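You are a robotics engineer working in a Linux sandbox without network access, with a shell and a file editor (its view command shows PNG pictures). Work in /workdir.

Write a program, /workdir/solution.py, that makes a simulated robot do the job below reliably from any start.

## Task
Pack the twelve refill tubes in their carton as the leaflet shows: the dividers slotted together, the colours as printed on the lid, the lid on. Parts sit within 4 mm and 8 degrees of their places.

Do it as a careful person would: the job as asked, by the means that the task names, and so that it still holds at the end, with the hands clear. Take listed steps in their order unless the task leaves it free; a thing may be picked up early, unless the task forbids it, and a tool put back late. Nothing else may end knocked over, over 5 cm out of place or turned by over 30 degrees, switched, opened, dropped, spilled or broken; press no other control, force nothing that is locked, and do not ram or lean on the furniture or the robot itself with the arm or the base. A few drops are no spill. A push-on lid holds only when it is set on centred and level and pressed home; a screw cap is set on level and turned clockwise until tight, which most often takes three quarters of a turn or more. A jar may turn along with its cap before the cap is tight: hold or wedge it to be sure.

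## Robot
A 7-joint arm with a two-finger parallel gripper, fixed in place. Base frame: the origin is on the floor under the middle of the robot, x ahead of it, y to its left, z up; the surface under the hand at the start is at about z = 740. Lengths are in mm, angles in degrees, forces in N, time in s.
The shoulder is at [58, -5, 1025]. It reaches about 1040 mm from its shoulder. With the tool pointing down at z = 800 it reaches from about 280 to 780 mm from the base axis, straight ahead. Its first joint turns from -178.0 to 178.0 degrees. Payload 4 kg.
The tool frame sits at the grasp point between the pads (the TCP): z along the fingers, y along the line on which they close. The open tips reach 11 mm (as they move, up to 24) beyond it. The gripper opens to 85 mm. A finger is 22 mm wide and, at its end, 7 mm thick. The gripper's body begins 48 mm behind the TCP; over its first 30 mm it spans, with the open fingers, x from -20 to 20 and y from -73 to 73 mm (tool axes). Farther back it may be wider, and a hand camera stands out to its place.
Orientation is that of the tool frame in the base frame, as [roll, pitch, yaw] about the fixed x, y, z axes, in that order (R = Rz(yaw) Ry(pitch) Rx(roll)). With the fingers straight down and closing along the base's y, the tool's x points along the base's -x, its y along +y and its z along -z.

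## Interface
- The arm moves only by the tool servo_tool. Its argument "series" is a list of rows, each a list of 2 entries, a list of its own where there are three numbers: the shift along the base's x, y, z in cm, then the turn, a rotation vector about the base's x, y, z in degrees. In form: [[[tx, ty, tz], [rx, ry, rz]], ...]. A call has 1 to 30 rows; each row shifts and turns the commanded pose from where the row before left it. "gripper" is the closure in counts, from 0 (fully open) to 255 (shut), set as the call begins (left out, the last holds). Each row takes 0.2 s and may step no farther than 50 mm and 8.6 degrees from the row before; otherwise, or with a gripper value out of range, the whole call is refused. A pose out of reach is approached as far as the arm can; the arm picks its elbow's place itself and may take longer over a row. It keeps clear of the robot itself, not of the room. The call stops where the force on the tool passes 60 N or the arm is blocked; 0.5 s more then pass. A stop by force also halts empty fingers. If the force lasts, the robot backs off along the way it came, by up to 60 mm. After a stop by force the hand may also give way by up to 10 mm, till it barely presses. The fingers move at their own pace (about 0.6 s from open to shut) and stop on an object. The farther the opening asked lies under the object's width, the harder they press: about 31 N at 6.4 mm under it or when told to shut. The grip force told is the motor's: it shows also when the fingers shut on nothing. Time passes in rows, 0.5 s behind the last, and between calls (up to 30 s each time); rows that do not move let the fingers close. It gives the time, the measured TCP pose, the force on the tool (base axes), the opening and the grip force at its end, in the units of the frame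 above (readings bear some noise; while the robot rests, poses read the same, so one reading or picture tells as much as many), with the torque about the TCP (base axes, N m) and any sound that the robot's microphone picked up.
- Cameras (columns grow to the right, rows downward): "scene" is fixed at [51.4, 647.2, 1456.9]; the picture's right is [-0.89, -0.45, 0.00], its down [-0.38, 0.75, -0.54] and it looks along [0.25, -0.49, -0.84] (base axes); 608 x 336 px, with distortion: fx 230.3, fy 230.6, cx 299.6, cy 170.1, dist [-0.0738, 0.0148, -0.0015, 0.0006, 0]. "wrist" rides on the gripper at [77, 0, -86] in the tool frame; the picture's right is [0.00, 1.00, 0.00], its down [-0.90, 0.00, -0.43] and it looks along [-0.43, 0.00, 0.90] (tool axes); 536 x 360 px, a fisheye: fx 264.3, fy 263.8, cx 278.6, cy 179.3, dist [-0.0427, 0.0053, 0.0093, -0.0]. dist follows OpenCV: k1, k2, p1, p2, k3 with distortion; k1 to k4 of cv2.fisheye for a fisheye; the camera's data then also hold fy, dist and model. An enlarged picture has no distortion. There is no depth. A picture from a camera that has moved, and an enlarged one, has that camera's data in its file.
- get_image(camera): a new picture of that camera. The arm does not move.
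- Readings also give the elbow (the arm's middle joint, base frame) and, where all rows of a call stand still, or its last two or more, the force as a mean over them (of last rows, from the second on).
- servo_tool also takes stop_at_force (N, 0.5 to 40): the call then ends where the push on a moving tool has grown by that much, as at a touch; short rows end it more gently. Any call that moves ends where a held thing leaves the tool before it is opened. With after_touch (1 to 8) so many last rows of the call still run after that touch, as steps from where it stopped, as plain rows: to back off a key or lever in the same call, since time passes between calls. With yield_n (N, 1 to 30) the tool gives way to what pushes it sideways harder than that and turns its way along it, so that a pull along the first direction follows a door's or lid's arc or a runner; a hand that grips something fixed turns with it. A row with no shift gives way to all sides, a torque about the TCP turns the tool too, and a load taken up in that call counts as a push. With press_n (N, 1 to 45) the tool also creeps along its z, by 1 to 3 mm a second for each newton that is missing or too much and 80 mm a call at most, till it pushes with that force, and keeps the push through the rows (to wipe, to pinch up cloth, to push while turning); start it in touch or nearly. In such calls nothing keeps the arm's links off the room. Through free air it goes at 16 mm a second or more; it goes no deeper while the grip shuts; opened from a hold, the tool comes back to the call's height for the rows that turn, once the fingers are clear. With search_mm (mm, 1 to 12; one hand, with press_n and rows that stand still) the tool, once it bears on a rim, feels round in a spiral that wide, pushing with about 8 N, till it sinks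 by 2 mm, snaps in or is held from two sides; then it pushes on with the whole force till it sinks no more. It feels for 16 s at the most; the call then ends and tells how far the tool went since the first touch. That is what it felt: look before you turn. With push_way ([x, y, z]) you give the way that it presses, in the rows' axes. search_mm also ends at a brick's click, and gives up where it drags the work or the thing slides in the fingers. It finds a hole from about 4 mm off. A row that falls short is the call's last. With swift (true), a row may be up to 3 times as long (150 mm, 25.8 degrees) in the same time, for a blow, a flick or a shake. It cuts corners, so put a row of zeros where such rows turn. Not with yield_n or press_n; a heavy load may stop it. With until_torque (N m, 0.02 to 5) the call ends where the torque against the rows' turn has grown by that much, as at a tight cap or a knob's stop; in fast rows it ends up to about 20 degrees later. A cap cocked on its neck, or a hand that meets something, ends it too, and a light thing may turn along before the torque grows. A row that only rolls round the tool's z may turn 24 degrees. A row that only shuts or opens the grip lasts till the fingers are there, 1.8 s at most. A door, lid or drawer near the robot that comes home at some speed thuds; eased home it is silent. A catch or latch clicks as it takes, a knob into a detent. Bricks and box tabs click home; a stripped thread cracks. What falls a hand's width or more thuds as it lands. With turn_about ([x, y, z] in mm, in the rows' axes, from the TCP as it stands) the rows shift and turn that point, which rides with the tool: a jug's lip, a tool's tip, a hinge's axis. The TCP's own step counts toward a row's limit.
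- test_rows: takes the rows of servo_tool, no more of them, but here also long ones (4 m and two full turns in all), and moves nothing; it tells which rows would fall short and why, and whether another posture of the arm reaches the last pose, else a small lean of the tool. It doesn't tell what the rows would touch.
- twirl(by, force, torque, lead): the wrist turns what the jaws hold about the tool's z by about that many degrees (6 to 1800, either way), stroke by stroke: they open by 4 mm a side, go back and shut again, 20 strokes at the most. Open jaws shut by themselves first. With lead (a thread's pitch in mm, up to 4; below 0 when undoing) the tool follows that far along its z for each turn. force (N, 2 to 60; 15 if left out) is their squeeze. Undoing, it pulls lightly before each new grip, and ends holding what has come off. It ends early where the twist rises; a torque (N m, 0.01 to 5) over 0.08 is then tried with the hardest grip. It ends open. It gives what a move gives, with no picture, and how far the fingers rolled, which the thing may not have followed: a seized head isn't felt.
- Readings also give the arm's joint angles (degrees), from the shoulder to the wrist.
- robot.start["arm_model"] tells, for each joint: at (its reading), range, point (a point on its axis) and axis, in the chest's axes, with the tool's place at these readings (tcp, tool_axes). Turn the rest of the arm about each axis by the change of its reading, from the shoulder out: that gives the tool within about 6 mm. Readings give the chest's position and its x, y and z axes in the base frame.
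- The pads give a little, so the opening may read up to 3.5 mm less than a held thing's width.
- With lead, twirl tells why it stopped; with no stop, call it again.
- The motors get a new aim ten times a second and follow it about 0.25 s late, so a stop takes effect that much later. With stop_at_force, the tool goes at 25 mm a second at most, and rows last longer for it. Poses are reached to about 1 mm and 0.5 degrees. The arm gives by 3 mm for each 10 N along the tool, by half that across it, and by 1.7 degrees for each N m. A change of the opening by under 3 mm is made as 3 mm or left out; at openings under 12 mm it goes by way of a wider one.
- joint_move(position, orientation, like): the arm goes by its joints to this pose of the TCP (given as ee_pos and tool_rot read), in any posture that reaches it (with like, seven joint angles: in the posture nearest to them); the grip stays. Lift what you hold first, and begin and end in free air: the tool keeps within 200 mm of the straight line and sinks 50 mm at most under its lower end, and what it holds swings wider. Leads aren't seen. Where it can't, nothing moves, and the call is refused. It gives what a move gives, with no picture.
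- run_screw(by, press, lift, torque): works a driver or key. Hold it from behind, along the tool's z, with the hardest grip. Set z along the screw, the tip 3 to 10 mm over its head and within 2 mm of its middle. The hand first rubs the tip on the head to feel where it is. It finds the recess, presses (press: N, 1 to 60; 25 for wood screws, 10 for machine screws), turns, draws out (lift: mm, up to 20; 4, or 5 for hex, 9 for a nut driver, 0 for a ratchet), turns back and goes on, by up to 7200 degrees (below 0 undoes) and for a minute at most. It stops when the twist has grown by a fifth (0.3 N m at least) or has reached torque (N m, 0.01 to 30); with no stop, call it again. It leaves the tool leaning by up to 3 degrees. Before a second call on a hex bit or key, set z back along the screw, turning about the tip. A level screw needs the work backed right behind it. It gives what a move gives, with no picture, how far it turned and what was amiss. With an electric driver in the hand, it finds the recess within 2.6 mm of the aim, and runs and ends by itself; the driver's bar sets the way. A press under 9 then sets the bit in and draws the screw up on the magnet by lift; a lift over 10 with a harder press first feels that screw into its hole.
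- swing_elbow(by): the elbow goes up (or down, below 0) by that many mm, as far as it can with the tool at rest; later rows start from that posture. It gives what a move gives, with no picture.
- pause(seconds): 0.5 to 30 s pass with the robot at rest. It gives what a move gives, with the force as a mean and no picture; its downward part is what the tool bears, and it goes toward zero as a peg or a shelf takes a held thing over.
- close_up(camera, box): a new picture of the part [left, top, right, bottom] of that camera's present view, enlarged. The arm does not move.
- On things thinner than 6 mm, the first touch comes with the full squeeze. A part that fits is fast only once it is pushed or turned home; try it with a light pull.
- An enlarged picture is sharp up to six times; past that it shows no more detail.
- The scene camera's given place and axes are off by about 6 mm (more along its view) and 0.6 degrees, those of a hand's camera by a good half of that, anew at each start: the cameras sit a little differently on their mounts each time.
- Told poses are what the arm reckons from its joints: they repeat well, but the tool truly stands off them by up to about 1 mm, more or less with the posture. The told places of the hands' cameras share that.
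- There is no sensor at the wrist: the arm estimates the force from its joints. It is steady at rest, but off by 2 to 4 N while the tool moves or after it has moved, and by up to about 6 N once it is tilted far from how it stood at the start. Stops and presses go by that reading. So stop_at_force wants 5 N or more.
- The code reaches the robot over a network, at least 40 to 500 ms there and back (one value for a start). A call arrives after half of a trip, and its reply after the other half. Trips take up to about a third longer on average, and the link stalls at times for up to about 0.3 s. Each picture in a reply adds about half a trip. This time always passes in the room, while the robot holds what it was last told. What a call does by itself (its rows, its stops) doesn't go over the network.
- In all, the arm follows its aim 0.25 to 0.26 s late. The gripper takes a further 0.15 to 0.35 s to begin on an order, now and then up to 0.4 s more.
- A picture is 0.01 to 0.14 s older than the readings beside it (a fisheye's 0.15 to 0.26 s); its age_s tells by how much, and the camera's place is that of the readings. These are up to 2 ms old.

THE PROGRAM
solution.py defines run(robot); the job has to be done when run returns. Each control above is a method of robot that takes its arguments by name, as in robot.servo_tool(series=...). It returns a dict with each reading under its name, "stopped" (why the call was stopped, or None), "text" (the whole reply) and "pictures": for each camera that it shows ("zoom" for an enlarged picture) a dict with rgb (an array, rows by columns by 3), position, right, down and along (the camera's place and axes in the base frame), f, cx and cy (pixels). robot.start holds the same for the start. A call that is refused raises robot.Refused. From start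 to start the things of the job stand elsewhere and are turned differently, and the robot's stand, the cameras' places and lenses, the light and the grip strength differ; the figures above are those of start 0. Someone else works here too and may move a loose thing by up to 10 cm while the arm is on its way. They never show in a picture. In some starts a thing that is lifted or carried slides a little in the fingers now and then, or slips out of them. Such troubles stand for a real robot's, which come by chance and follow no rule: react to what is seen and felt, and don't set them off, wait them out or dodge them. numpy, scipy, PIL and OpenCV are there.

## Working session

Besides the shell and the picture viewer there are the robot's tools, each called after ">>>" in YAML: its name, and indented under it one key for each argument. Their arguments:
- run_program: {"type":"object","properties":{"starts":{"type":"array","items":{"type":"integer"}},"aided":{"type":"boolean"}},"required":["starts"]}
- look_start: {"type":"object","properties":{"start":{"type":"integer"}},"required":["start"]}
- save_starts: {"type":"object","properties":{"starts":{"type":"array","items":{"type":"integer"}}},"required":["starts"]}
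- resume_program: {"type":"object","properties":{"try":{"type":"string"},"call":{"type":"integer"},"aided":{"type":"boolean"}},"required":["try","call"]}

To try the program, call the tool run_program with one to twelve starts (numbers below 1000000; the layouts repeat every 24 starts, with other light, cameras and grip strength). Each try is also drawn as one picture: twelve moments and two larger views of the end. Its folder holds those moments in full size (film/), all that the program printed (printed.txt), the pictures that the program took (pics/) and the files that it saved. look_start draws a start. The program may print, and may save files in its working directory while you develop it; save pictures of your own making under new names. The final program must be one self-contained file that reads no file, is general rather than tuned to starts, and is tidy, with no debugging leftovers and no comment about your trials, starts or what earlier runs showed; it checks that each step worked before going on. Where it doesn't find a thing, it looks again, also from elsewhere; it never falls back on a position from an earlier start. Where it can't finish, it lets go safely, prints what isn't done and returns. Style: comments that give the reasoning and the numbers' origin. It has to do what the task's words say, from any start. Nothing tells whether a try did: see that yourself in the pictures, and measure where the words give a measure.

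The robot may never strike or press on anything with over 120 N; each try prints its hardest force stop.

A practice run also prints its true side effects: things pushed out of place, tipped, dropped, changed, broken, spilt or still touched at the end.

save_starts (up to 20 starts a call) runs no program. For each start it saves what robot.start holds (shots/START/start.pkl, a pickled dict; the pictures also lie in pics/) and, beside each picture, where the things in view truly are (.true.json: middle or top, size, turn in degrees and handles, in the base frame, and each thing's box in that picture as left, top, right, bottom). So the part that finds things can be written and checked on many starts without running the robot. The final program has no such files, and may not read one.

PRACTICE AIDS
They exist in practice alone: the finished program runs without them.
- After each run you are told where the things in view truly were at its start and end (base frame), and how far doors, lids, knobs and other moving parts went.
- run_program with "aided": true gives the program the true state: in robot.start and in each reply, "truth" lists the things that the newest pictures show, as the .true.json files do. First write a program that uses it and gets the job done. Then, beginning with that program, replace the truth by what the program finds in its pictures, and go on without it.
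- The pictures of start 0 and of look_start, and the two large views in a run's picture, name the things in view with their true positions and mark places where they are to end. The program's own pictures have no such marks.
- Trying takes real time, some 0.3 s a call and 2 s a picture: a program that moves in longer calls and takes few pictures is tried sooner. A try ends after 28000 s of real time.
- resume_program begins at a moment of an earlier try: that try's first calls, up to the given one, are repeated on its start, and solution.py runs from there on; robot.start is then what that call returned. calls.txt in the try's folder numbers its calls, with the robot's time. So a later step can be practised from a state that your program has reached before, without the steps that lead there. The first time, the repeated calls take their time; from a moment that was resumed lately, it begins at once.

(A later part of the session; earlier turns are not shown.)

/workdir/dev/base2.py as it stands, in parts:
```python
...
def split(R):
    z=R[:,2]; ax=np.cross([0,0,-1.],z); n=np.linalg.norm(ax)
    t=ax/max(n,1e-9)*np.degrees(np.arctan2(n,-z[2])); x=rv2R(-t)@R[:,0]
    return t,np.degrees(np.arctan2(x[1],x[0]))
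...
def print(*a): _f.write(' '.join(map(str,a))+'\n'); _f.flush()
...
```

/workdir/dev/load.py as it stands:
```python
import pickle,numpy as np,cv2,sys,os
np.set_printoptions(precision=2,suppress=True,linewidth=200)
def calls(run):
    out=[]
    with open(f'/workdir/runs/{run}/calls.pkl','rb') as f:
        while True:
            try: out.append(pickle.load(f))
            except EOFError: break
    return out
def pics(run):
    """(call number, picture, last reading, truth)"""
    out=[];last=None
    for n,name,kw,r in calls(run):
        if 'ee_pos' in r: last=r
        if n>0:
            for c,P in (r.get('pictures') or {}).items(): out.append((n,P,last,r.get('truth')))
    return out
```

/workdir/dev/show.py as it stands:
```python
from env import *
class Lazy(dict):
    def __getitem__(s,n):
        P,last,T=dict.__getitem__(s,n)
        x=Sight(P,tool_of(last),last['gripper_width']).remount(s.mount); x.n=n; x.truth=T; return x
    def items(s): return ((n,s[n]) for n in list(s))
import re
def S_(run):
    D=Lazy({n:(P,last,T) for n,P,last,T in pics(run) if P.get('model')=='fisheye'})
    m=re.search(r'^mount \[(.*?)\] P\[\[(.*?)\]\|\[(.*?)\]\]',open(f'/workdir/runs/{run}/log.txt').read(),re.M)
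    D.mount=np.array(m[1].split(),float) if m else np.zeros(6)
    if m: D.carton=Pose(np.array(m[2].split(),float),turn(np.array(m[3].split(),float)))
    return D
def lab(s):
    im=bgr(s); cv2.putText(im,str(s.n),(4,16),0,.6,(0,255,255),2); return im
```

```bash
cd /workdir; cat src/j_bench.py
```

```text
# ---------------------------------------------------------------- what is on the table, and ways between

class Bench:
    """What is known of the table and the hand's load, and the poses and ways that keep the hand clear."""

    def __init__(self, reach):
        self.reach, self.table = reach, TABLE
        self.carton, self.leaflet, self.lid = Carton(self), Leaflet(self), Lid(self)
        self.racks = Rack(self, 28.0, 79.0), Rack(self, 71.5, 18.0)
        self.dividers = [Divider(self, self.racks[0], SHORT, k * RACK_PITCH) for k in range(-2, 3)]
        self.dividers.append(Divider(self, self.racks[1], LONG, 0.0))
        self.tubes = [Tube(self, colour) for colour in COLOURS for _ in range(4)]
        self.parts = self.dividers + self.tubes + [self.lid]
        self.bare = self.brink = None
        self.held = self.grip = None
        self.headroom, self.misses = 0.0, []    # what mishaps with the present part have taught

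    def loose(self, colour=None):
        return [tube for tube in self.tubes if colour in (None, tube.colour) and not tube.packed]

    def packed_at(self, place):
        return any(part.packed and part.place is place for part in self.parts)

    def obstacles(self, *without):
        """Points on all else; a thing that is missed in a picture may yet be where it was."""
        things = [thing for thing in self.parts + [self.carton, self.leaflet, *self.racks]
                  if thing.pose and not thing.lost and thing not in (self.held, *without)]
        return np.vstack([np.zeros((0, 3))] + [thing.now()(thing.shape) for thing in things])

    def note_mat(self, sights, plan):
        """Its outline, drawn in by 20 mm, and the bare spots in easy reach where something could be set down."""
        mat = plan.mean_under(plan.colour(sights, self.table, "mat"), sheet_of(30, 30), 0) > 0.8
        self.brink = cv2.convexHull(plan.xy[mat].astype(np.float32))
        spots = plan.xy[::8, ::8][mat[::8, ::8]]
        self.bare = np.array([(*xy, self.table) for xy in spots if 400 < self.reach.polar(xy)[0] < 600]).reshape(-1, 3)

    def inset(self, point):
        """How far a point is inside that outline."""
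        return cv2.pointPolygonTest(self.brink, (float(point[0]), float(point[1])), True)

    def free_spots(self, part, count=4):
        """The bare spots with most room, up to the 100 mm that a leaning hand needs; near ones first."""
        room = cKDTree(self.obstacles(part)[:, :2]).query(self.bare[:, :2])[0].clip(0, 100)
        spots = []
        for spot in self.bare[np.argsort(np.linalg.norm(self.bare - self.carton.pose.p, axis=1) / 8 - room)]:
            if len(spots) < count and all(np.linalg.norm(spot - other) > 60 for other in spots):
                spots.append(spot)
        return spots

    def room(self, tool, opening, points):
        """The gap from the points to the hand and to the space between its pads; the fingertips may just
        touch the table."""
        boxes = hand_boxes(opening)
        boxes[[0, 1], 0, 1] *= -1
        near = points[np.linalg.norm(points - tool((0, 0, -90)), axis=1) < 200]
        return min(clearance(boxes, tool, near), lowest(boxes, tool) - self.table + 2)

    def skyline(self, *without):
        """The height of the carton's rim, or of a part that has fallen on it."""
        high = [part for part in self.parts if part.pose and part.pose.p[2] > self.table + RACKED + 3
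                and not (part.packed or part.lost) and part not in (self.held, *without)]
        return max([self.table + CARTON[2] + self.headroom] + [part.pose(part.shape)[:, 2].max() for part in high])

    def raised(self, tool, opening, part=None, grip=None):
        """The pose straight above at which the hand passes 18 mm over the skyline, and its load 32 mm,
        as that may slide down by 23."""
        low = lowest(hand_boxes(opening), tool) - 18
        if part:
            low = min(low, lowest(part.body, tool * grip.inverse()) - 32)
        return tool.shifted(UP * max(self.skyline(part) - low, 0))

    def lifted(self, tool, opening):
        """The same, with what the hand holds now."""
        return self.raised(tool, opening, self.held, self.grip)

    def strain(self, *tools):
        """A cost for postures near the arm's limits, infinite beyond them."""
        cost = 0.0
        for tool in tools:
            if not self.reach.allows(tool):
                return np.inf
            spare, _, twist, bend, roll = self.reach.posture(tool)
            cost = max(cost, (roll / 105) ** 4 + (twist / 70) ** 4 + 0.15 * max(25 - spare, 0) + 0.3 * max(25 - bend, 0))
        return cost

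    def way_in(self, part, pose, grip):
        """Where the hand looks at a part from, where it begins the last stretch, and where it grips."""
        tool = pose * grip
        near = tool.shifted(30 * part.approach(pose, grip))
        return self.raised(near, grip.spread).shifted(UP * part.look_from), near, tool

    def around(self, part):
        """What the hand has to keep clear of when it takes a part; a racked one's grips allow for the rack."""
        return self.obstacles(part, *[part.rack] if isinstance(part, Divider) and part.racked else [])

    def best_take(self, part, pose, grip, points, limit):
        """From which side to apply a grip, as (cost, grip); (limit, None) if no side costs less."""
        options = []
        for angle in part.turns(pose):
            turned = grip.at(Pose.flat(0, 0, 0, angle) * grip)
            if self.reach.allows(pose * turned):
                way = self.way_in(part, pose, turned)
                cost = self.strain(*way, self.raised(way[2], grip.width, part, turned))
                options.append((cost + 8 * sum(apart(way[2], miss) < 50 for miss in self.misses), turned, way))
        best = (limit, None)
        for cost, turned, way in sorted(options, key=lambda option: option[0]):
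            if cost >= best[0]:
                break
            gap = min(self.room(tool, grip.spread, points) for tool in way[1:])
            cost += 1.5 * max(7 - gap, 0)
            if gap > 0.5 and cost < best[0]:
                best = (cost, turned)
        return best

    def best_put(self, part, grip, targets, drop, limit=np.inf):
        """How to set a held part on one of the targets, as (cost, the target as the part is turned for it, the
        height over it, `drop` at most, at which the fingers still have room to open)."""
        points, options = self.obstacles(part), []
        for target in targets:
            for turned in (spun(target, angle) for angle in part.turns(target)):
                if self.reach.allows(turned * grip):
                    options.append((self.strain(turned * grip, self.raised(turned * grip, grip.width, part, grip)), turned))
        best = (limit, None, None)
        for cost, target in sorted(options, key=lambda option: option[0]):
            def fits(height):
                return self.room((target * grip).shifted(UP * height), grip.release, points) > 1.5
            heights = [height for height in np.arange(drop, -0.1, -1) if cost + 0.5 * height < best[0]]
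            if heights and fits(heights[0]):
                height = heights[bisect_left(heights, True, key=lambda height: not fits(height)) - 1]
                best = (cost + 0.5 * height, target, height)
        return best

    def plan(self, part, pose, targets, drop):
        """The grip that serves best both to take the part from a pose and to put it on one of the targets."""
        points = self.around(part) if pose is part.pose else self.obstacles(part)
        least, best = np.inf, None
        for cost, grip in sorted(part.grips(pose), key=lambda option: option[0]):
            if cost >= least:
                break
            taking, turned = self.best_take(part, pose, grip, points, least - cost)
            if turned:
                putting, target, _ = self.best_put(part, part.settled(turned), targets, drop, least - cost - taking)
                if target:
                    least, best = cost + taking + putting, turned
        LOG('plan', part.name, pose, least, best and np.round(lean_and_yaw(best.R)[0]), best and best.p)
        return best

    def rests(self, part):
        """Lists of places to set a part down, each with the drop it allows: first those from which it can be
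        packed, then those from which it can be brought to the first."""
        ready, halfway = part.rests()
        yield ready, 1.0
        points = self.obstacles(part)
        yield [pose for pose in halfway if clearance(part.body, pose, points) > -1 and self.plan(part, pose, ready, 1.0)], 9.0

    def best_touch(self, part, shift):
        """The hand's pose with its shut tips on a part's top, and the stroke that it can make from there toward
        the shift; (None, None) if there is none."""
        points, top, best = self.obstacles(part), part.top(), (np.inf, None, None)
        for cost, axes, stroke in part.strokes(shift):
            tool = Grip(Pose(top - axes[:, 2] * tip_reach(0), axes), 0, 0, 0).down_to(top[2])
            cost += self.strain(tool, tool.shifted(stroke), self.raised(tool, 0))
            if cost < best[0]:
                gap = min(self.room(pose, 0, points) for pose in (tool, tool.shifted(stroke)))
                cost += 1.5 * max(7 - gap, 0)
                if gap > 0.5 and cost < best[0]:
                    best = (cost, tool, stroke)
        return best[1:]

    def gap_after(self, part, shift, points):
        """The room round a part after a shift; None if it would run into something or come near the table's edge."""
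        gaps = [clearance(part.body, part.pose.shifted(share * shift), points) for share in np.linspace(0, 1, 8)]
        centre = part.corners().mean(0)
        if min(gaps) > min(gaps[0], 5) - 2 and self.inset(centre + shift) > min(self.inset(centre), 25) - 1:
            return gaps[-1]
        return None

    def ways_out(self, part):
        """Level shifts to drag a part by, those toward room and easy reach first. A rack that it touches may
        come along, and has to stay within 50 mm."""
        points, options = self.obstacles(part), []
        on_rack = any(clearance(rack.body, rack.pose, part.pose(part.shape)) < 4 for rack in self.racks if rack.pose)
        for shift in ((30 if on_rack else 70) * heading(angle) for angle in range(0, 360, 20)):
            gap = self.gap_after(part, shift, points)
            if gap is not None:
                options.append((abs(self.reach.polar(part.top() + shift)[0] - 550) / (3 if on_rack else 1) - min(gap, 40), shift))
        return [shift for _, shift in sorted(options, key=lambda option: option[0])]

    def best_shove(self, part):
        """Where the shut fingertips begin and end a push on a fallen divider's end; None if there is no room.
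        Best is a push after which it can be gripped, as by a finger's width past its neighbours; then one that
        takes it right off what it lies on."""
        points, own, boxes = self.obstacles(part), part.pose(part.shape), hand_boxes(0)
        azimuth, best = self.reach.polar(part.pose.p)[1], (np.inf, None)
        for side, length in product((-1, 1), (15, 27, 110)):
            way, end = unit(side * part.pose.R[:, 0] * (1, 1, 0)), part.pose((-side * part.half_length, 0, -DIVIDER_HEIGHT / 2))
            if self.gap_after(part, way * length, points) is None:
                continue
            after = part.pose.shifted(way * length)
            worth = 15 if length > 100 else 0 if any(self.plan(part, after, *rest) for rest in self.rests(part)) else 60 - length
            for aside, low, flip, lean in product((0, -8, 8, -16, 16), (12, 6, 1), (0, 180), (0, 20, 40)):
                axes = hand_axes(bearing(way) + flip, lean, azimuth)
                tips = end + aside * np.cross(UP, way)
                tool = Grip(Pose(tips - axes[:, 2] * tip_reach(0), axes), 0, 0, 0).down_to(end[2] - low)
                cost = worth + 0.3 * (abs(aside) + lean - low) + self.strain(tool, tool.shifted(way * length), self.raised(tool, 0))
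                if cost < best[0] and clearance(boxes, tool, own) < -1:
                    back = next(by for by in range(100) if clearance(boxes, tool.shifted(-way * by), own) > 0)
                    path = [tool.shifted(way * (by - back)) for by in np.linspace(-6, length, 8)]
                    if min(self.room(pose, 0, points) for pose in path) > 1:
                        best = (cost, (path[0], path[-1]))
        LOG('shove', part.pose, best[0], *(best[1] or ()))
        return best[1]

    def gap_to_all(self, opening):
        """A function that gives, for a raised pose of the hand, the gap that it and its load keep to all else."""
        part, grip = self.held, self.grip
        points = self.obstacles(part)
        tall = points[points[:, 2] > self.table + CARTON[2] + 5]

        def gap(tool):
            load = clearance(part.body, tool * grip.inverse(), tall) if part else np.inf
            return min(self.room(tool, opening, points), load)
        return gap

    def outlook(self, radius, azimuth):
        """The hand's pose for a wide view. The camera looks 25 degrees back along the hand; the lean swings it
        outward. Nearer than 380 mm the upper arm would stand upright, where joints 1 and 3 line up; higher, or
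        farther to the left, the forearm would meet the post on the robot's stand."""
        azimuth = np.clip(azimuth, -110, 100)
        lean, height = (np.interp(radius, (380, 540), span) for span in ((0, 35), (280, 320)))
        return Pose(self.reach.point(max(radius, 380), azimuth, self.table + height), hand_axes(azimuth, lean, azimuth))

    def viewpoint(self, sights):
        """A new place near the last sight's from which a side and an end of the carton will show past the load."""
        sight, gap = sights[-1], self.gap_to_all(sights[-1].opening)
        rims = [self.carton.pose(edges.points) for edges in carton_outline()]

        def cost(shift):
            seen = [sight.sees(rim - shift).sum() for rim in rims]
            return np.linalg.norm(shift) / 15 - min(sum(seen[:2]), 50) - 3 * min(max(seen[2:]), 20)

        ticks = range(-180, 181, 30)
        spots = (sight.tool.shifted(shift) for shift in sorted(product(ticks, ticks, (0, 40)), key=cost))
        return next((spot for spot in spots if all(np.linalg.norm(spot.p - s.tool.p) > 50 for s in sights)
                     and self.reach.allows(spot, 3) and gap(spot) > 12), sight.tool)

    def way_across(self, arm, start, end):
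        """Poses between two raised ones; drawn in toward the robot where the leaflet is in the way, and higher
        where a leaning hand would come into line with the forearm."""
        gap = self.gap_to_all(arm.opening)

        def detour(tool, inward, upward):
            radius, azimuth = self.reach.polar(tool.p)
            height = max(tool.p[2], min(tool.p[2] + upward, self.table + 320))
            return Pose(self.reach.point(max(radius - inward, min(radius, 420)), azimuth, height), tool.R)

        wanted, ways = min(15.0, gap(start), gap(end)) - 1, []
        for by in sorted(product((0, 50, 100, 170, 250), (0, 70, 150, 230)), key=sum):
            a, b = detour(start, *by), detour(end, *by)
            poses = [self.lifted(tool, arm.opening) for tool in arm.way(a, b)]
            if any(by):
                poses = arm.way(start, a, arc=False) + poses + arm.way(b, end, arc=False)
            fault = sum(not self.reach.allows(tool, 3) for tool in poses) + max(wanted - min(map(gap, poses)), 0)
            ways.append((fault, poses))
            if not fault:
                break
        if min(w[0] for w in ways): LOG('way fault', [round(float(w[0]), 1) for w in ways])
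        return min(ways, key=lambda way: way[0])[1]
```

```bash
cd /workdir; sed -n 300,368p src/i_parts.py; cat src/b_const.py; cat src/c_hand.py
```

```text
        match = self.match(sights, guess, free)
        if self.plausible(*match[1:]) and (match[1][2:] < 0.5 * match[2][2:]).any():
            match = self.best_match(sights, [match[0].nudged([x, 0, 0, 0, 0, 0]) for x in (0, -6, 6, -12, 12)], free)
        return match[0] if self.plausible(*match[1:]) else None

    @staticmethod
    def plausible(agree, visible):
        return agree[:2].sum() >= max(12, 0.6 * visible[:2].sum()) and (agree[2:].sum() >= 3 or visible[2:].sum() < 5)

    @property
    def racked(self):
        """Unless it has been taken out, or was seen elsewhere."""
        if self.packed or self.lost or self is self.bench.held:
            return False
        return not self.pose or self.is_ready() and abs(self.pose.p[2] - self.bench.table - RACKED) < 3

    def note(self, pose):
        """One in its rack tells where that is, unless it has fallen in, maybe into another slot."""
        fell = self.lost
        super().note(pose)
        if pose and self.racked:
            if self.rack.pose and self.pose.R[:, 0] @ self.rack.pose.R[:, 0] < 0:
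                self.pose = spun(self.pose, 180)
            if fell:
                self.slot = RACK_PITCH * round(self.rack.pose.local(self.pose.p)[1] / RACK_PITCH)
            else:
                self.rack.note(self.pose.nudged([0, -self.slot, 0, 0, 0, 0]))

    def in_slot(self):
        return self.rack.pose.nudged([0, self.slot, 0, 0, 0, 0])

    def is_ready(self):
        return self.pose.tilt < 0.1

    def astray(self):
        return not self.racked

    def search(self, sights, plan):
        if self.racked:
            self.rack.search(sights, plan)
        else:
            self.note(self.confirm(sights, self.in_slot() if self.lost else self.pose))

    def lookalikes(self):
        """Tubes too, as they may stand in front of it; packed dividers show only thin edges."""
        return [part for part in self.bench.parts if not part.packed] + [self.bench.leaflet]

    def bared(self, sight):
        """In front of the carton it shows only by its hue, which is 0.06 to 0.15 yellower than the walls'."""
        card, hue = sight.fields["card"], sight.fields["hue"]
        carton = sight.clear - sight.without([self.bench.carton.corners()]).clear
        walls = np.percentile(np.append(hue[carton * card > 0.5], 0.5), 40)
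        share = np.maximum(1 - carton, ramp(hue - walls, 0.03, 0.08))
        sight = super().bared(sight)
        sight.fields = {**sight.fields, "plate": share * card, "lit plate": share * sight.fields["lit card"]}
        return sight

    def probes(self, eyes):
        """Card inside its border, and none 3.5 mm beside that as each eye sees it, even edge on."""
        inside, outside = [], []
        for points, along, out in borders(self.half_length, self.half_length / 4):
            beside = unit(np.cross(along, eyes - points))
            inside.append(points - 3 * out)
            outside.append(points + 3.5 * beside * np.sign(beside @ out)[..., None])
        return [("plate", np.vstack(inside), 0.55), ("plate", np.concatenate(outside, -2), -0.45)]

    def face_shown(self, eyes):
        return np.abs(unit(eyes - self.body[0].mean(0))[:, 0, 1]) + 0.02


# ---------------------------------------------------------------- the parts, measured

TABLE = 740.0                           # as the task gives it; the survey measures it
COLOURS = ("red", "blue", "yellow")
PITCH = 44.0                            # between grooves, between cells, between the lid's dots
CARTON = np.array([133.0, 53.0, 70.0])  # half length, half width, height
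RIM = np.array([131.5, 51.5])           # the middle of the wall's cut edge
FLOOR = 3.0                             # the carton's floor over the table
ROW = 22.25                             # a row of cells from the carton's middle
SHORT, LONG = 50.0, 129.5               # half lengths of the dividers
DIVIDER_HEIGHT, DIVIDER_THICKNESS = 40.0, 3.0
NOTCH = 20.0                            # how deep the dividers are slotted
RACK_HEIGHT, RACK_PITCH = 24.0, 32.0    # the dividers' holders, and the spacing of their slots
RACKED = 50.0                           # a racked divider's top over the table
TUBE_RADIUS, TUBE_HEIGHT = 16.0, 60.0   # the cap is the widest part
BODY_RADIUS, LABEL = 14.8, 7.2          # under the cap; the coloured label begins this high
LID = np.array([136.5, 57.0, 27.0])     # half length, half width, height
DOT_ROW, DOT_RADIUS = 30.8, 13.75       # the printed dots
BAR = np.array([41.0, 9.0, 27.0])       # the handle: half length, half width, top over the lid's
CAMERA = np.array([76.9, 0.0, -86.3])   # the wrist camera's told place in the tool frame
MAT = np.array([95.0, 122.0, 108.0])    # the table's green mat in neutral light
LEAFLET = np.array([210.0, 297.0, 27.0])  # an A3 sheet: half width, slant height, lean back in degrees


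# ---------------------------------------------------------------- the hand's shape

def tip_reach(opening):
    """How far the fingertips stand beyond the TCP: they swing on 57 mm links, 11 mm when open."""
    return np.sqrt(57.15 ** 2 - (opening / 2 - 4.9) ** 2) - 32.6


def hand_boxes(opening):
    """The hand as boxes (low corner, high corner) in the tool frame; the camera sees the first nine."""
    tip, y = tip_reach(opening), opening / 2
    finger = [((-11, y, tip - 6.5), (11, y + 7, tip)),
              ((-11, y, tip - 42), (11, y + 13.3, tip - 6.5)),
              ((-19, y, tip - 62), (19, y + 33, tip - 42)),
              ((-19, 0.8 * y, -80), (19, max(y + 33, 63), tip - 62))]
    mirrored = [((x0, -y1, z0), (x1, -y0, z1)) for (x0, y0, z0), (x1, y1, z1) in finger]
    rest = [((-20, -40, -85), (20, 40, -48)),       # palm
            ((-52, -45, -150), (45, 45, -80)),      # motor
            ((45, -18, -130), (102, 18, -76)),      # camera
            ((40, -47, -180), (84, 47, -126)),      # the arm's own camera housing
            ((-50, -50, -350), (50, 50, -150))]     # wrist
    return np.array(finger + mirrored + rest, float)


def box_corners(low, high):
    return np.array([(x, y, z) for x in (low[0], high[0]) for y in (low[1], high[1]) for z in (low[2], high[2])])


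def lowest(boxes, frame):
    """The height of the lowest corner of boxes that ride on a frame."""
    return float(frame.p[2] + np.minimum(boxes[:, 0] * frame.R[2], boxes[:, 1] * frame.R[2]).sum(1).min())


def clearance(boxes, frame, points):
    """The least distance from the points to boxes that ride on `frame`; below 0 inside one."""
    if not len(points):
        return np.inf
    local = frame.local(points)[:, None]
    outside = np.maximum(boxes[:, 0] - local, local - boxes[:, 1])
    return float((np.linalg.norm(np.maximum(outside, 0), axis=-1) + np.minimum(outside.max(-1), 0)).min())
```

```bash
cd /workdir/dev; cat story.py; cat ends.py; cat tr.py; python3 story.py 039_start2 | cut -c1-190 | head -90
```

```text
# story.py RUN [first last]: the mishaps of a run in short, with call numbers
import sys,re
run=sys.argv[1]; a,b=(int(x) for x in (sys.argv[2:4] or (0,9999))); n=0
for l in open(f'/workdir/runs/{run}/log.txt').read().split('\n'):
    m=re.match(r'  #(\d+)',l)
    if m: n=int(m[1])
    if not l or re.match(r'plan|  |search|HELD|placed|left|tamped|mount|unknown|PRINT Not|real',l) or not a<=n<=b: continue
    l=l.replace('short divider','sd').replace('long divider','ld').replace('PRINT Again: the','!')
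    l=re.sub(r'(\d\d|[1-9])\.\d*',r'\1',l); l=re.sub(r' +',' ',l); l=re.sub(r'P\[\[ ?','(',l); l=re.sub(r' ?\]\|\[ ?','|',l); l=re.sub(r' ?\]\]',')',l)
    print(n,l[:95])
# ends.py RUN:CALL ...: the wrist pictures at or just before these calls
from show import *
ims=[]
for a in sys.argv[1:]:
    r,ns=a.split(':'); D=S_(r)
    for n in ns.split(','): ims.append(lab(D[max(m for m in D if m<=int(n))]))
sheet(ims,cols=3 if len(ims)!=4 else 2)
# tr.py RUN name n1 n2: true poses of things of that name in the pictures between these calls, when they change
from load import *
run,name,a,b=sys.argv[1],sys.argv[2],int(sys.argv[3]),int(sys.argv[4])
old=set()
for n,P,last,T in pics(run):
    if a<=n<=b:
        now=['%s(%d,%d,%d y%d t%d z%d-%d)'%(('holder' if 'holder' in t['name'] else ''),*t['centre'],t['yaw'],t['tilt'],*t['foot_top_z']) for t in T or [] if name in t['name']]
        new=[x for x in now if x not in old]; old|=set(now)
        if new: print(n,*new)
21 TAKE sd (38 593 788|0. 0. 61) True
37 TAKE sd (66 578 788|0. 0. 61) True
46 DROP sd
48 ! sd slipped out of the fingers
56 hunt sd (106 566 758|81 -130 -50) 0.43
62 hunt sd (126 551 796|30 15 60) 0.40
62 fallen (124 553 790|39 23 56) [ 0 0 13 31] [ 9 2 13 31] 0.68
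62 TAKE sd (94 563 788|0. 0. 62) True
84 hunt sd (94 569 760|72 -120 -60) 0.63
90 hunt sd (123 555 784|47 29 56) 0.64
90 fallen (126 554 781|52 33 55) [ 0 66 22 32] [ 0 66 24 33] 0.94
90 TAKE sd (124 547 788|0. 0. 62) True
98 DROP sd
100 ! sd slipped out of the fingers
108 hunt sd (112 560 792|21 -31 -115) 0.42
114 hunt sd (112 560 794|-27 -19 60) 0.41
114 fallen (112 561 795|-30 -17 60) [ 0 43 2 4] [ 2 48 6 7] 0.97
120 hunt sd (97 568 768|43 -74 -97) 0.44
126 hunt sd (98 569 767|43 -76 -96) 0.45
126 fallen (98 569 765|48 -84 -92) [48 0 8 13] [48 0 9 13] 0.89
126 TAKE sd (112 561 795|-30 -17 60) False
134 ! fingers closed to 0 mm on the sd
140 hunt sd (149 534 796|27 14 60) 0.41
146 hunt sd (153 531 796|33 14 60) 0.47
146 fallen (156 531 791|-32 52 -109) [ 0 0 21 25] [ 0 0 22 25] 0.54
150 hunt sd (161 530 783|48 23 61) 0.40
156 hunt sd (153 532 796|32 15 59) 0.48
156 fallen (158 530 793|46 28 56) [ 0 0 23 22] [12 0 23 23] 0.70
156 shove (98 569 763|-80 -47 47) 29 (148 619 775|154 92 0.) (132 590 775|154 92 0.)
161 ! sd could not be taken where it lay
169 hunt sd (83 546 762|55 -94 -83) 0.68
175 hunt sd (83 547 763|54 -94 -82) 0.69
175 fallen (83 547 764|53 -89 -87) [66 0 33 22] [66 11 33 26] 0.96
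175 shove (158 530 793|46 28 56) -1 (105 482 793|154 92 0.) (120 511 793|154 92 0.)
180 ! sd could not be taken where it lay
188 hunt sd (142 516 795|31 20 58) 0.41
194 hunt sd (141 514 793|31 19 60) 0.41
194 fallen (118 527 775|33 -49 -105) [ 0 3 10 23] [10 26 19 30] 0.70
198 hunt sd (138 517 784|28 14 62) 0.48
204 hunt sd (141 514 793|32 19 60) 0.40
204 fallen (117 527 775|33 -50 -104) [ 0 3 9 23] [ 6 20 18 30] 0.66
206 hunt sd (139 518 784|28 15 62) 0.52
213 hunt sd (142 515 793|32 18 61) 0.41
213 fallen (117 528 775|34 -52 -105) [ 0 3 10 24] [ 4 18 18 30] 0.71
213 TAKE sd (153 531 788|0. 0. 62) True
219 ! sd was not between the fingers
257 TAKE sd (152 531 788|0. 0. 62) True
262 ! sd was not between the fingers
300 TAKE sd (153 531 788|0. 0. 62) True
305 ! sd was not between the fingers
343 TAKE sd (152 531 788|0. 0. 62) True
348 ! sd was not between the fingers
386 TAKE sd (152 532 788|0. 0. 62) True
391 ! sd was not between the fingers
429 TAKE sd (152 532 788|0. 0. 62) True
434 ! sd was not between the fingers
472 TAKE sd (153 532 788|0. 0. 62) True
478 ! sd was not between the fingers
517 TAKE sd (153 532 788|0. 0. 62) True
538 hunt sd (104 535 766|53 -87 -88) 0.50
544 hunt sd (104 534 771|49 -81 -90) 0.52
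544 fallen (140 518 765|70 44 53) [66 0 18 16] [72 0 20 16] 0.92
544 TAKE sd (119 528 764|79 49 49) False
550 ! sd was not between the fingers
556 hunt sd (113 531 776|59 37 56) 0.54
562 hunt sd (116 530 766|75 46 51) 0.54
562 fallen (117 530 762|81 51 48) [ 0 68 21 26] [ 0 72 21 27] 0.97
562 shove (117 530 763|79 49 49) -1 (61 482 775|153 94 0.) (76 512 775|153 94 0.)
567 ! sd could not be taken where it lay
575 hunt sd (100 571 764|45 -94 -98) 0.57
581 hunt sd (100 571 762|44 -92 -99) 0.53
581 fallen (100 571 765|43 -96 -95) [66 0 33 15] [66 11 33 15] 0.96
581 TAKE sd (100 571 765|-83 -40 40) False
587 ! sd was not between the fingers
593 hunt sd (131 546 761|84 41 39) 0.54
599 hunt sd (100 571 764|43 -91 -100) 0.57
599 fallen (101 571 764|43 -91 -99) [71 0 32 21] [72 7 32 24] 0.99
599 shove (100 571 762|-83 -39 39) -1 (152 616 775|162 77 0.) (139 600 775|162 77 0.)
604 ! sd could not be taken where it lay
612 hunt sd (126 535 758|90 47 41) 0.52
618 hunt sd (126 536 758|89 48 40) 0.51
618 fallen (127 535 763|83 46 42) [ 1 64 14 33] [ 3 67 14 33] 0.97
618 shove (127 535 764|81 44 44) -0.29 (73 488 787|158 86 0.) (91 516 787|158 86 0.)
623 ! sd could not be taken where it lay
631 hunt sd (106 579 763|53 -103 -84) 0.52
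637 hunt sd (139 557 767|76 40 45) 0.50
637 fallen (140 557 765|80 45 43) [ 0 67 11 33] [22 67 11 33] 0.98
637 TAKE sd (140 557 765|81 44 44) False
645 ! fingers closed to 0 mm on the sd
651 hunt sd (121 581 765|65 54 23) 0.55
```

```bash
cd /workdir/dev; python3 ends.py 039_start2:62,126,213,217,218,544; python3 tr.py 039_start2 'divider' 0 560 | cut -c1-260 | head -30; grep -n -A14 '#213' ../runs/039_start2/log.txt | cut -c1-170 | head -50
```

```text
2 (38,594,770 y62 t0 z750-790) (66,579,770 y62 t0 z750-790) (94,564,770 y62 t0 z750-790) (123,549,770 y62 t0 z750-790) (151,534,770 y62 t0 z750-790) (167,666,770 y-61 t0 z750-790)
31 (259,416,862 y117 t0 z842-882) (67,578,770 y62 t0 z750-790) (95,563,770 y62 t0 z750-790) (124,548,770 y62 t0 z750-790) (152,533,770 y62 t0 z750-790)
34 (258,417,763 y117 t0 z743-783)
50 (113,561,778 y62 t49 z764-792) (94,564,770 y62 t3 z750-790) (124,548,770 y62 t4 z750-790)
68 (113,561,777 y62 t51 z763-791) (94,564,770 y62 t4 z750-790) (124,548,770 y62 t5 z750-790)
72 (110,562,773 y62 t58 z761-785) (298,436,863 y117 t0 z842-883) (123,548,770 y62 t4 z750-790) (150,534,770 y62 t0 z750-790)
75 (258,417,763 y118 t0 z743-783) (298,437,763 y117 t0 z743-783)
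102 (115,560,765 y62 t90 z764-767) (125,549,787 y62 t0 z767-807)
136 (140,541,780 y62 t54 z767-793) (154,532,770 y62 t4 z750-790)
163 (101,539,765 y63 t90 z764-767) (124,526,768 y65 t96 z764-771) (153,532,770 y62 t0 z750-790)
221 (123,526,768 y65 t96 z764-771)
307 (100,539,765 y62 t90 z764-767)
350 (100,539,765 y63 t90 z764-767) (153,533,770 y62 t0 z750-790)
393 (99,539,765 y63 t90 z764-767) (122,526,768 y65 t96 z764-771)
436 (99,540,765 y63 t90 z764-767) (122,527,768 y65 t96 z764-771) (153,533,770 y63 t0 z750-790)
526 (337,455,862 y117 t0 z841-882)
529 (298,438,763 y118 t0 z743-783) (337,458,763 y118 t0 z743-783)
532 (336,458,763 y118 t0 z743-783)
726:  #213 get_image wrist
727-  fit short divider [ 0.18 -0.09  0.  ] [ 0.    0.   -0.05] [38 42 10 15] [39 42 15 15] True
728-  fit long divider [-0.08  0.28  0.  ] [ 0.    0.   -0.01] [80 83 10 10] [80 83 10 10] True
729-hunt short divider P[[142.  515.  793.4]|[32.2 18.2 61. ]] 0.41
730-  fit short divider [-1.23 -6.   -3.62] [ 1.15 -4.67 -0.23] [ 2  0 17  8] [10 48 32 15] False
731-  fit short divider [-1.   -6.39 -3.58] [ 1.27 -4.93  0.15] [ 2  0 17  7] [10 48 32 14] False
732-  fit short divider [1.94 1.66 6.31] [10.02  1.04  1.43] [ 0  3  9 23] [11 29 19 31] False
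733-  fit short divider [1.26 1.84 5.27] [9.71 1.75 2.01] [ 0  3  9 22] [16 35 18 31] False
734-  fit short divider [1.45 0.15 6.94] [8.44 2.84 1.72] [ 0  3 10 24] [ 4 18 18 30] False
735-  fit short divider [ 2.02 -0.11  7.29] [7.87 3.17 0.88] [ 0  3  9 24] [ 1 15 20 30] False
736-  fit short divider [2.34 0.92 6.56] [10.    3.34 -0.48] [ 0  3  9 24] [ 4 24 19 30] False
737-  fit short divider [-1.35 -4.88 -8.46] [ 6.43 -2.55 -0.01] [ 4  0 20 11] [10  0 25 18] False
738-fallen P[[117.8 528.1 775.1]|[  34.1  -52.  -105. ]] [ 0  3 10 24] [ 4 18 18 30] 0.71
739-  fit short divider [-0.72  0.   -0.01] [-0.  -1.4 -0. ] [ 0  0 13 21] [ 0 31 14 26] False
740-  fit short divider [ 0.24 -4.28  6.71] [10.1   0.58  1.15] [ 0  3 15 24] [ 0  9 18 26] False
```

View /workdir/tmp/a.png

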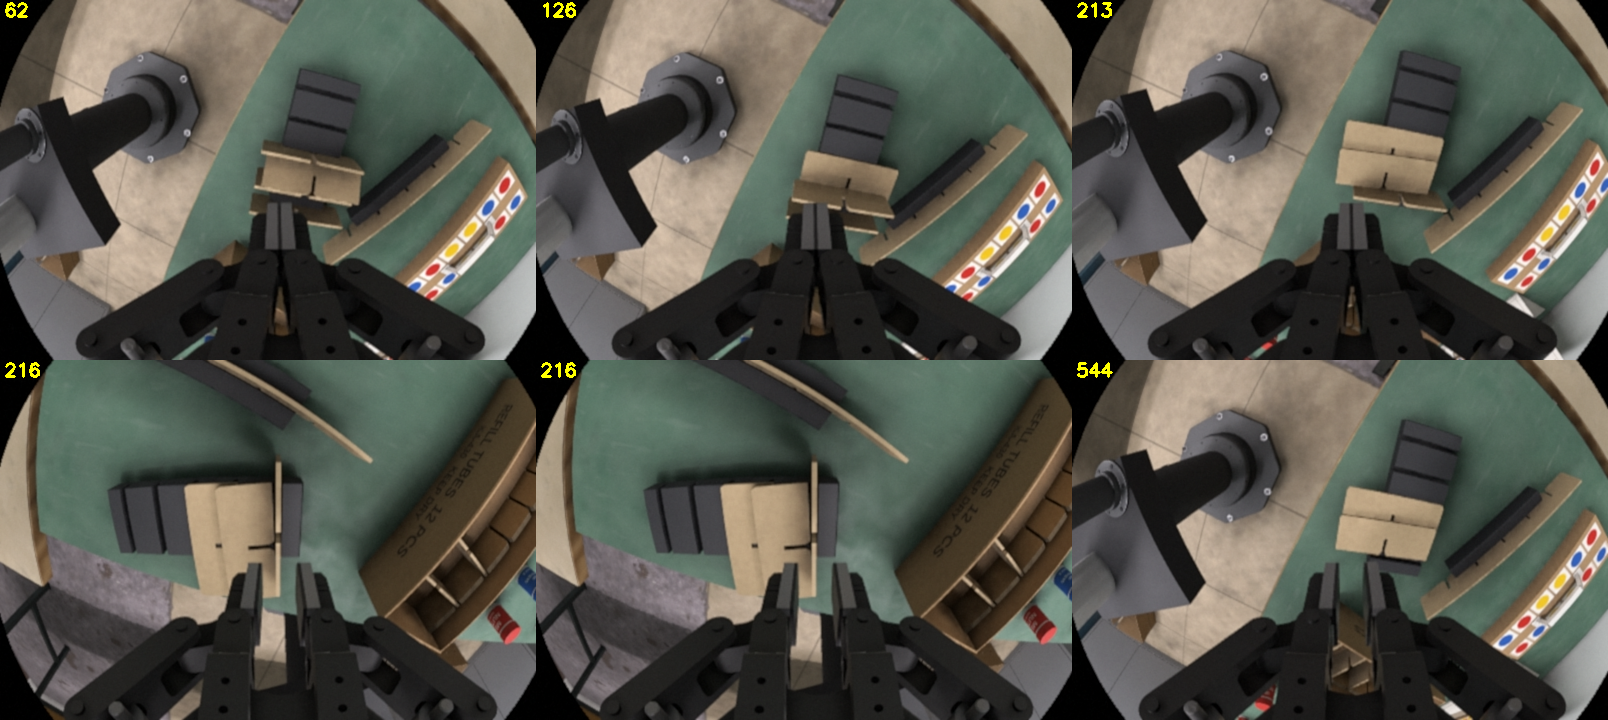

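```bash
cd /workdir/dev; cat load.py | head -40; for r in $(ls ../runs); do f=../runs/$r/log.txt; [ -f $f ] || continue; if grep -q 'divider slipped' $f && ! grep -q '^DROP' $f; then echo $r $(awk '/^  #/{n=$1} /divider slipped/{printf "%s(%s) ", n,$4}' $f); fi; done
```

```text
import pickle,numpy as np,cv2,sys,os
np.set_printoptions(precision=2,suppress=True,linewidth=200)
def calls(run):
    out=[]
    with open(f'/workdir/runs/{run}/calls.pkl','rb') as f:
        while True:
            try: out.append(pickle.load(f))
            except EOFError: break
    return out
def pics(run):
    """(call number, picture, last reading, truth)"""
    out=[];last=None
    for n,name,kw,r in calls(run):
        if 'ee_pos' in r: last=r
        if n>0:
            for c,P in (r.get('pictures') or {}).items(): out.append((n,P,last,r.get('truth')))
    return out
016_start23 #99(short)
017_start5 #93(short) #155(short) #215(short)
024_start23 #44(short) #58(short)
034_start12 #76(short)
034_start8 #28(short)
037_start27 #77(short)
037_start31 #68(short)
037_start47 #98(short)
```

```bash
cd /workdir; cat src/h_arm.py; sed -n 95,197p src/f_fit.py
```

```text
# ---------------------------------------------------------------- the arm

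class Reach:
    """Where the arm gets to, from its link lengths; the elbow is taken to point up."""

    def __init__(self, start):
        model = start["arm_model"]
        chest = Pose(start["chest position"], np.array(start["chest axes"]).T)
        point = chest(model["point"])
        self.shoulder = np.append(point[0][:2], point[1][2])
        axis = np.array(model["axis"]) @ chest.R.T
        self.upper = abs((point[3] - point[1]) @ axis[2])
        self.fore = abs((point[5] - point[3]) @ axis[4])
        self.hand = float(np.linalg.norm(chest(model["tcp"]) - point[5]))

    def polar(self, p):
        d = np.asarray(p)[:2] - self.shoulder[:2]
        return float(np.hypot(*d)), bearing(d)

    def point(self, radius, azimuth, z):
        return np.append(self.shoulder[:2] + radius * heading(azimuth)[:2], z)

    def posture(self, tool):
        """Spare length of the stretched arm, and the angles of joints 4 to 7."""
        wrist = tool.p - self.hand * tool.R[:, 2]
        radius, azimuth = self.polar(wrist)
        rise = wrist[2] - self.shoulder[2]
        a, b, span = self.upper, self.fore, np.hypot(radius, rise)
        elbow = np.arccos(np.clip((span ** 2 - a * a - b * b) / (2 * a * b), -1, 1))
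        pitch = np.pi / 2 - np.arctan2(rise, radius) + np.arctan2(a * np.sin(elbow), b + a * np.cos(elbow))
        M = (turn((0, 0, azimuth)) @ turn((0, np.degrees(pitch), 0))).T @ tool.R
        return (a + b - span, np.degrees(elbow), bearing(M[:, 2]), angle_between(M[:, 2], UP),
                wrap(180 - bearing((-M[2, 0], M[2, 1]))))

    def elbow_height(self, tool):
        wrist = tool.p - self.hand * tool.R[:, 2] - self.shoulder
        a, b, span = self.upper, self.fore, np.linalg.norm(wrist)
        lift = np.arccos(np.clip((a * a + span ** 2 - b * b) / (2 * a * span), -1, 1))
        return self.shoulder[2] + a * np.sin(np.arcsin(wrist[2] / span) + lift)

    def allows(self, tool, spare=8.0):
        """Inside the joints' ranges, and off the straight wrist where the servo would flail."""
        left, elbow, twist, bend, roll = self.posture(tool)
        return left >= spare and elbow < 135 and abs(twist) < 115 and 14 < bend < 108 and abs(roll) < 158


class Arm:
    """Moves to absolute poses through servo_tool, and keeps the last readings."""

    STILL = [[0.0, 0.0, 0.0], [0.0, 0.0, 0.0]]

    def __init__(self, robot):
        self.robot = robot
        self.reach = Reach(robot.start)
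        self.last = robot.start

    @property
    def tool(self):
        axes = Rotation.from_euler("xyz", self.last["tool_rot"], degrees=True).as_matrix()
        return Pose(self.last["ee_pos"], axes)

    @property
    def opening(self):
        return self.last["gripper_width"]

    @property
    def flipped(self):
        """Whether the wrist has passed through the straight position, which leaves joint 7 half a turn off."""
        return self.last["joint angles"][5] < 0

    def way(self, start, goal, step=40.0, arc=True):
        """Poses from start to goal: round the shoulder, and turning the way that keeps joint 7 off its stop."""
        (lean0, yaw0), (lean1, yaw1) = lean_and_yaw(start.R), lean_and_yaw(goal.R)
        (r0, a0), (r1, a1) = self.reach.polar(start.p), self.reach.polar(goal.p)
        spin = wrap(yaw1 - yaw0)
        if arc:
            now = self.last["joint angles"][6]
            roll = self.reach.posture(goal)[4] - now - wrap(self.reach.posture(start)[4] - now)
            spin += 360 * round((roll + a1 - a0 - spin) / 360)
        length = max(np.linalg.norm(goal.p - start.p), arc * np.radians(abs(a1 - a0)) * max(r0, r1))
        count = max(length / step, (abs(spin) + np.linalg.norm(lean1 - lean0)) / 7.5)
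        # A long move starts and ends with a row of half the length, so that nothing is jerked.
        shares = np.ones(max(1, int(np.ceil(count - 1e-6))))
        if len(shares) > 2 and step > 10:
            shares = np.concatenate([[0.5], shares[1:], [0.5]])
        poses = []
        for s in np.cumsum(shares) / shares.sum():
            p = start.p + s * (goal.p - start.p)
            if arc:
                p = self.reach.point(r0 + s * (r1 - r0), a0 + s * (a1 - a0), p[2])
            poses.append(Pose(p, turn((0, 0, yaw0 + s * spin)) @ turn(lean0 + s * (lean1 - lean0)) @ FINGERS_DOWN))
        return poses

    def follow(self, poses, rest=1, **options):
        """Runs through the poses; False if the robot stopped or fell short on the way."""
        rows, before = [], self.tool
        for pose in poses:
            rows.append([((pose.p - before.p) / 10).tolist(), turn_of(pose.R @ before.R.T).tolist()])
            before = pose
        rows += [self.STILL] * rest
        for first in range(0, len(rows), 30):
            self.last = self.robot.servo_tool(series=rows[first:first + 30], **options)
            if self.last["stopped"] or np.linalg.norm(self.tool.p - poses[min(first + 29, len(poses) - 1)].p) > 6:
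                return False
        return True

    def straight(self, goal, step=30.0, **options):
        return self.follow(self.way(self.tool, goal, step, arc=False), **options)

    def raise_elbow(self):
        """The servo shares each turn of the hand with the elbow, which so creeps sideways and down."""
        if self.last["elbow"][2] < self.reach.elbow_height(self.tool) - 30:
            self.last = self.robot.swing_elbow(by=300)

    def unwind(self, tool):
        """Goes by the joints to a pose, with the elbow up and the wrist bent the usual way."""
        like = [self.reach.polar(tool.p)[1], 10.0, 0.0, *self.reach.posture(tool)[1:]]
        angles = Rotation.from_matrix(tool.R).as_euler("xyz", degrees=True)
        try:
            self.last = self.robot.joint_move(position=tool.p.tolist(), orientation=angles.tolist(), like=list(map(float, like)))
        except self.robot.Refused as reason:
            print("The joints stay as they are:", reason)

    def grip(self, opening):
        """Counts for an opening, from the gripper's own readings; 0 shuts it with the full squeeze."""
        counts = np.interp(opening, (0, 2.9, 18.0, 33.3, 42.8, 85.1), (255, 245, 200, 155, 128, 0))
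        self.last = self.robot.servo_tool(series=[self.STILL], gripper=int(round(counts)))
        peak = np.clip(response.argmax(1), 1, len(steps) - 2)
        before, top, after = (response[np.arange(len(peak)), peak + k] for k in (-1, 0, 1))
        ok = (top > (6 if self.field == "light" else 0.15)) & (top >= np.maximum(before, after))
        marks = at + normal * (steps[peak] + 0.1 * (after - before) / np.maximum(2 * top - before - after, 1e-6))[:, None]
        ok[ok] = sample(sight.clear, marks[ok]) > 0.99
        return points[ok], marks[ok], normal[ok], len(points)


FLAT, UPRIGHT, SHIFT, FREE = [0, 1, 5], [0, 1], [0, 1, 2], [0, 1, 2, 3, 4, 5]


def six_of(values, free):
    six = np.zeros(6)
    six[free] = values
    return six


def misses(sight, pose, traced, camera=None):
    points, marks, normals, _ = traced
    return ((sight.project(pose(points), camera) - marks) * normals).sum(1)


def softened(errors, scale):
    """Residuals whose squares sum to the Cauchy loss, so that a stray mark counts for little."""
    return scale * np.sign(errors) * np.sqrt(np.log1p((errors / scale) ** 2))


def fit(sights, outline, pose, free=FLAT, spans=(6, 3, 2)):
    """Moves the pose till the edges that outline(sight, pose) lists lie on those in the pictures.
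    Gives the pose and, for each kind of edge, how many points agree and how many are visible."""
    for span in spans:
        traces = [[(sight, edges.trace(sight, pose, span)) for edges in outline(sight, pose)] for sight in sights]

        def residuals(values):
            moved = pose.moved(six_of(values, free))
            errors = np.concatenate([misses(sight, moved, traced) for row in traces for sight, traced in row])
            # The pull toward the guess keeps it from drifting along edges that do not fix it.
            return np.append(softened(errors, span / 4), values / 4)
        values = least_squares(residuals, np.zeros(len(free))).x
        pose = pose.moved(six_of(values, free))
    agree = np.array([[(np.abs(misses(sight, pose, traced)) < 1).sum() for sight, traced in row] for row in traces])
    visible = np.array([[traced[3] for _, traced in row] for row in traces])
    return pose, agree.sum(0), visible.sum(0)


def likeness(sights, part, carton, places, axes):
    """How well the sights agree with each of many poses of a part, 1 at most. Each of its probes is (field,
    points, weight): points that should show that field, or not, if the weight is below 0. A sight counts as
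    much as it shows of the part's face, since edge on it would match any thin line."""
    def placed(points):
        return places[:, None] + points @ axes.transpose(0, 2, 1)

    total, count = 0.0, 0.3
    for sight in sights:
        eyes = (sight.pose.p - places)[:, None] @ axes
        probes, face = part.probes(eyes), part.face_shown(eyes)
        for field, points, weight in probes:
            points = placed(points)
            pixels = sight.project(points)
            shown = sample(sight.clear, pixels) * ~carton.hides(points, sight.pose.p)
            total = total + face * weight * ((2 * sample(sight.fields[field], pixels) - 1) * shown).mean(1)
        count = count + face
    sunk = carton.pose.p[2] - 2 - placed(box_corners(*part.body[0]))[..., 2].min(1)
    return total / count - np.maximum(sunk, 0) / 40 - np.maximum(carton.fills(placed(probes[0][1])).mean(1) - 0.25, 0)


def hunt(sights, part, carton):
    """The likeliest poses of a part that may lie anyhow, best first, and the best one's likeness. Trial poses
    are strewn on the part's colour and bred."""
    random, table = np.random.default_rng(0), carton.pose.p[2]
    middle, half = part.body[0].mean(0), np.ptp(part.body[0], axis=0) / 2

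    def score(centres, axes):
        return likeness(sights, part, carton, centres - axes @ middle, axes)

    def jolted(axes, by):
        return Rotation.from_rotvec(np.radians(by)).as_matrix() @ axes

    seeds, count = [], 8000
    for sight in sights:
        pixels = np.argwhere(sight.fields[part.colour] * sight.clear > 0.6)[:, ::-1]
        pixels = pixels[np.linalg.norm((sight.on_level(pixels, table + 25) - part.pose.p)[:, :2], axis=1) < part.strays_by]
        if len(pixels):
            axes = jolted(random.choice(part.postures, count), random.uniform(0, 360, (count, 1)) * UP)
            axes = jolted(axes, random.normal(0, 20, (count, 3)) * random.integers(0, 2, (count, 1)))
            heights = table + np.abs(axes[:, 2]) @ half + random.uniform(-35, CARTON[2], count).clip(0)
            seeds.append((sight.on_level(random.choice(pixels, count), heights), axes))
    if not seeds:
        return [], 0.0
    centres, axes = map(np.vstack, zip(*seeds))
    # Each of the best climbs on its own, so that a good start is not crowded out by a lucky one.
    best = np.argsort(-score(centres, axes))[:120]
    centres, axes = centres[best], axes[best]
    for size in np.geomspace(6, 0.4, 28):
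        jolts = random.normal(0, size, (len(centres), 24, 6)) * (np.arange(24) > 0)[:, None]
        centres = (centres[:, None] + jolts[..., :3]).reshape(-1, 3)
        axes = jolted(np.repeat(axes, 24, 0), 1.5 * jolts[..., 3:].reshape(-1, 3))
        scores = score(centres, axes).reshape(-1, 24)
        keep = np.argsort(-scores.max(1))[:max(8, int(0.9 * len(scores)))]
        best = 24 * keep + scores.argmax(1)[keep]
        centres, axes = centres[best], axes[best]
    return [Pose(centre - R @ middle, R) for centre, R in zip(centres, axes)], float(scores.max())
```

```bash
cd /workdir/dev; cat > slips.py <<'E'
from load import *
import sys
for a in sys.argv[1:]:
    run,n=a.split(':'); n=int(n)
    C=calls(run)
    print('==',run,n)
    for m,name,kw,r in C:
        if n-5<=m<=n+1 and 'ee_pos' in r: print('  ',m,name,len(kw.get('series',[])),kw.get('gripper',''),np.round(r['ee_pos']),round(r['gripper_width'],1),round(r['time_s'],1),str(r.get('stopped'))[:30])
    old=set()
    for m,P,last,T in pics(run):
        now=['%s(%d,%d,%d y%d t%d z%d-%d)'%(t['name'][:1],*t['centre'],t['yaw'],t['tilt'],*t['foot_top_z']) for t in T or [] if ('divider' in t['name'] and 'holder' not in t['name'] and t['tilt']>6)]
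        new=[x for x in now if x not in old]
        if n<m<n+14 and new: print('  T',m,*new); old|=set(now)
E
python3 slips.py 016_start23:99 017_start5:93 017_start5:155 017_start5:215 024_start23:44 024_start23:58 034_start12:76 034_start8:28 037_start27:77 037_start31:68 037_start47:98 2>&1 | grep -v "^   [0-9]* get" | cut -c1-120 | awk '/^==/{print;c=0;next} /T/{print;next} {a[c++]=$0; if($0~/ 0\.[0-9] /&&!($0~/255/)) {print prev; print} prev=$0}'
```

```text
== 016_start23 99
   98 servo_tool 9  [ 638. -331.  882.] 2.7 173.8 None
   99 servo_tool 11  [ 386. -501.  883.] 0.0 176.3 stopped in row 10: the held th
   99 servo_tool 11  [ 386. -501.  883.] 0.0 176.3 stopped in row 10: the held th
   100 servo_tool 12  [ 338. -462. 1062.] 0.0 179.3 None
  T 101 s(439,-473,803 y-78 t97 z776-831)
== 017_start5 93
   92 servo_tool 9  [372. 412. 883.] 2.9 191.6 None
   93 servo_tool 9  [478. 343. 883.] 0.0 193.3 stopped in row 5: the held thi
   93 servo_tool 9  [478. 343. 883.] 0.0 193.3 stopped in row 5: the held thi
   94 servo_tool 11  [ 486.   75. 1061.] 0.0 196.2 None
  T 95 s(418,365,741 y-4 t90 z740-743)
== 017_start5 155
   154 servo_tool 10  [419. 363. 866.] 40.0 331.7 None
   155 servo_tool 20  [417. 365. 866.] 0.0 335.1 stopped in row 1: the held thi
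   155 servo_tool 20  [417. 365. 866.] 0.0 335.1 stopped in row 1: the held thi
   156 servo_tool 11  [ 486.   75. 1062.] 0.0 338.0 None
  T 157 s(412,350,741 y-12 t90 z740-743)
== 017_start5 215
   214 servo_tool 1 255 [410. 334. 763.] 40.0 470.2 None
   215 servo_tool 10  [410. 334. 866.] 0.0 472.6 stopped in row 10: the held th
   215 servo_tool 10  [410. 334. 866.] 0.0 472.6 stopped in row 10: the held th
   216 servo_tool 11  [ 486.   75. 1062.] 0.0 475.6 None
  T 217 s(408,333,741 y-11 t90 z740-743)
== 024_start23 44
   43 servo_tool 1 255 [ 735. -327.  793.] 2.7 90.8 None
   44 servo_tool 9  [ 736. -327.  846.] 0.0 92.2 stopped in row 5: the held thi
   44 servo_tool 9  [ 736. -327.  846.] 0.0 92.2 stopped in row 5: the held thi
   45 servo_tool 15  [ 338. -462. 1062.] 0.0 95.9 None
== 024_start23 58
   57 servo_tool 1 255 [ 737. -326.  793.] 2.7 114.3 None
   58 servo_tool 9  [ 737. -326.  876.] 0.0 116.4 stopped in row 8: the held thi
   58 servo_tool 9  [ 737. -326.  876.] 0.0 116.4 stopped in row 8: the held thi
   59 servo_tool 14  [ 340. -463. 1061.] 0.0 119.8 None
== 034_start12 76
   75 servo_tool 1 255 [150. 471. 789.] 2.8 166.3 None
   76 servo_tool 9  [149. 471. 865.] 0.0 168.3 stopped in row 7: the held thi
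   76 servo_tool 9  [149. 471. 865.] 0.0 168.3 stopped in row 7: the held thi
   77 servo_tool 12  [ 443.  323. 1051.] 0.0 171.5 None
== 034_start8 28
   27 servo_tool 1 255 [ 81. 635. 788.] 2.7 64.7 None
   28 servo_tool 9  [ 81. 635. 845.] 0.0 66.3 stopped in row 6: the held thi
   28 servo_tool 9  [ 81. 635. 845.] 0.0 66.3 stopped in row 6: the held thi
   29 servo_tool 15  [ 423.  400. 1061.] 0.0 70.0 None
== 037_start27 77
   76 servo_tool 9  [ 23. 547. 881.] 2.7 157.7 None
   77 servo_tool 16  [191. 493. 881.] 0.0 160.2 stopped in row 10: the held th
   77 servo_tool 16  [191. 493. 881.] 0.0 160.2 stopped in row 10: the held th
   78 servo_tool 11  [ 266.  325. 1022.] 0.0 163.0 None
== 037_start31 68
   67 servo_tool 1 255 [ 63. 527. 788.] 2.8 145.0 None
   68 servo_tool 9  [ 63. 527. 881.] 0.0 147.2 stopped in row 9: the held thi
   68 servo_tool 9  [ 63. 527. 881.] 0.0 147.2 stopped in row 9: the held thi
   69 servo_tool 12  [ 358.  411. 1053.] 0.0 150.2 None
  T 70 s(73,518,780 y34 t35 z758-802)
== 037_start47 98
   97 servo_tool 1 255 [ 673. -325.  790.] 2.9 199.0 None
   98 servo_tool 9  [ 673. -325.  881.] 0.0 201.4 stopped in row 9: the held thi
   98 servo_tool 9  [ 673. -325.  881.] 0.0 201.4 stopped in row 9: the held thi
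   99 servo_tool 13  [ 364. -504. 1062.] 0.0 204.7 None
  T 100 s(661,-333,765 y-100 t90 z764-767)
```

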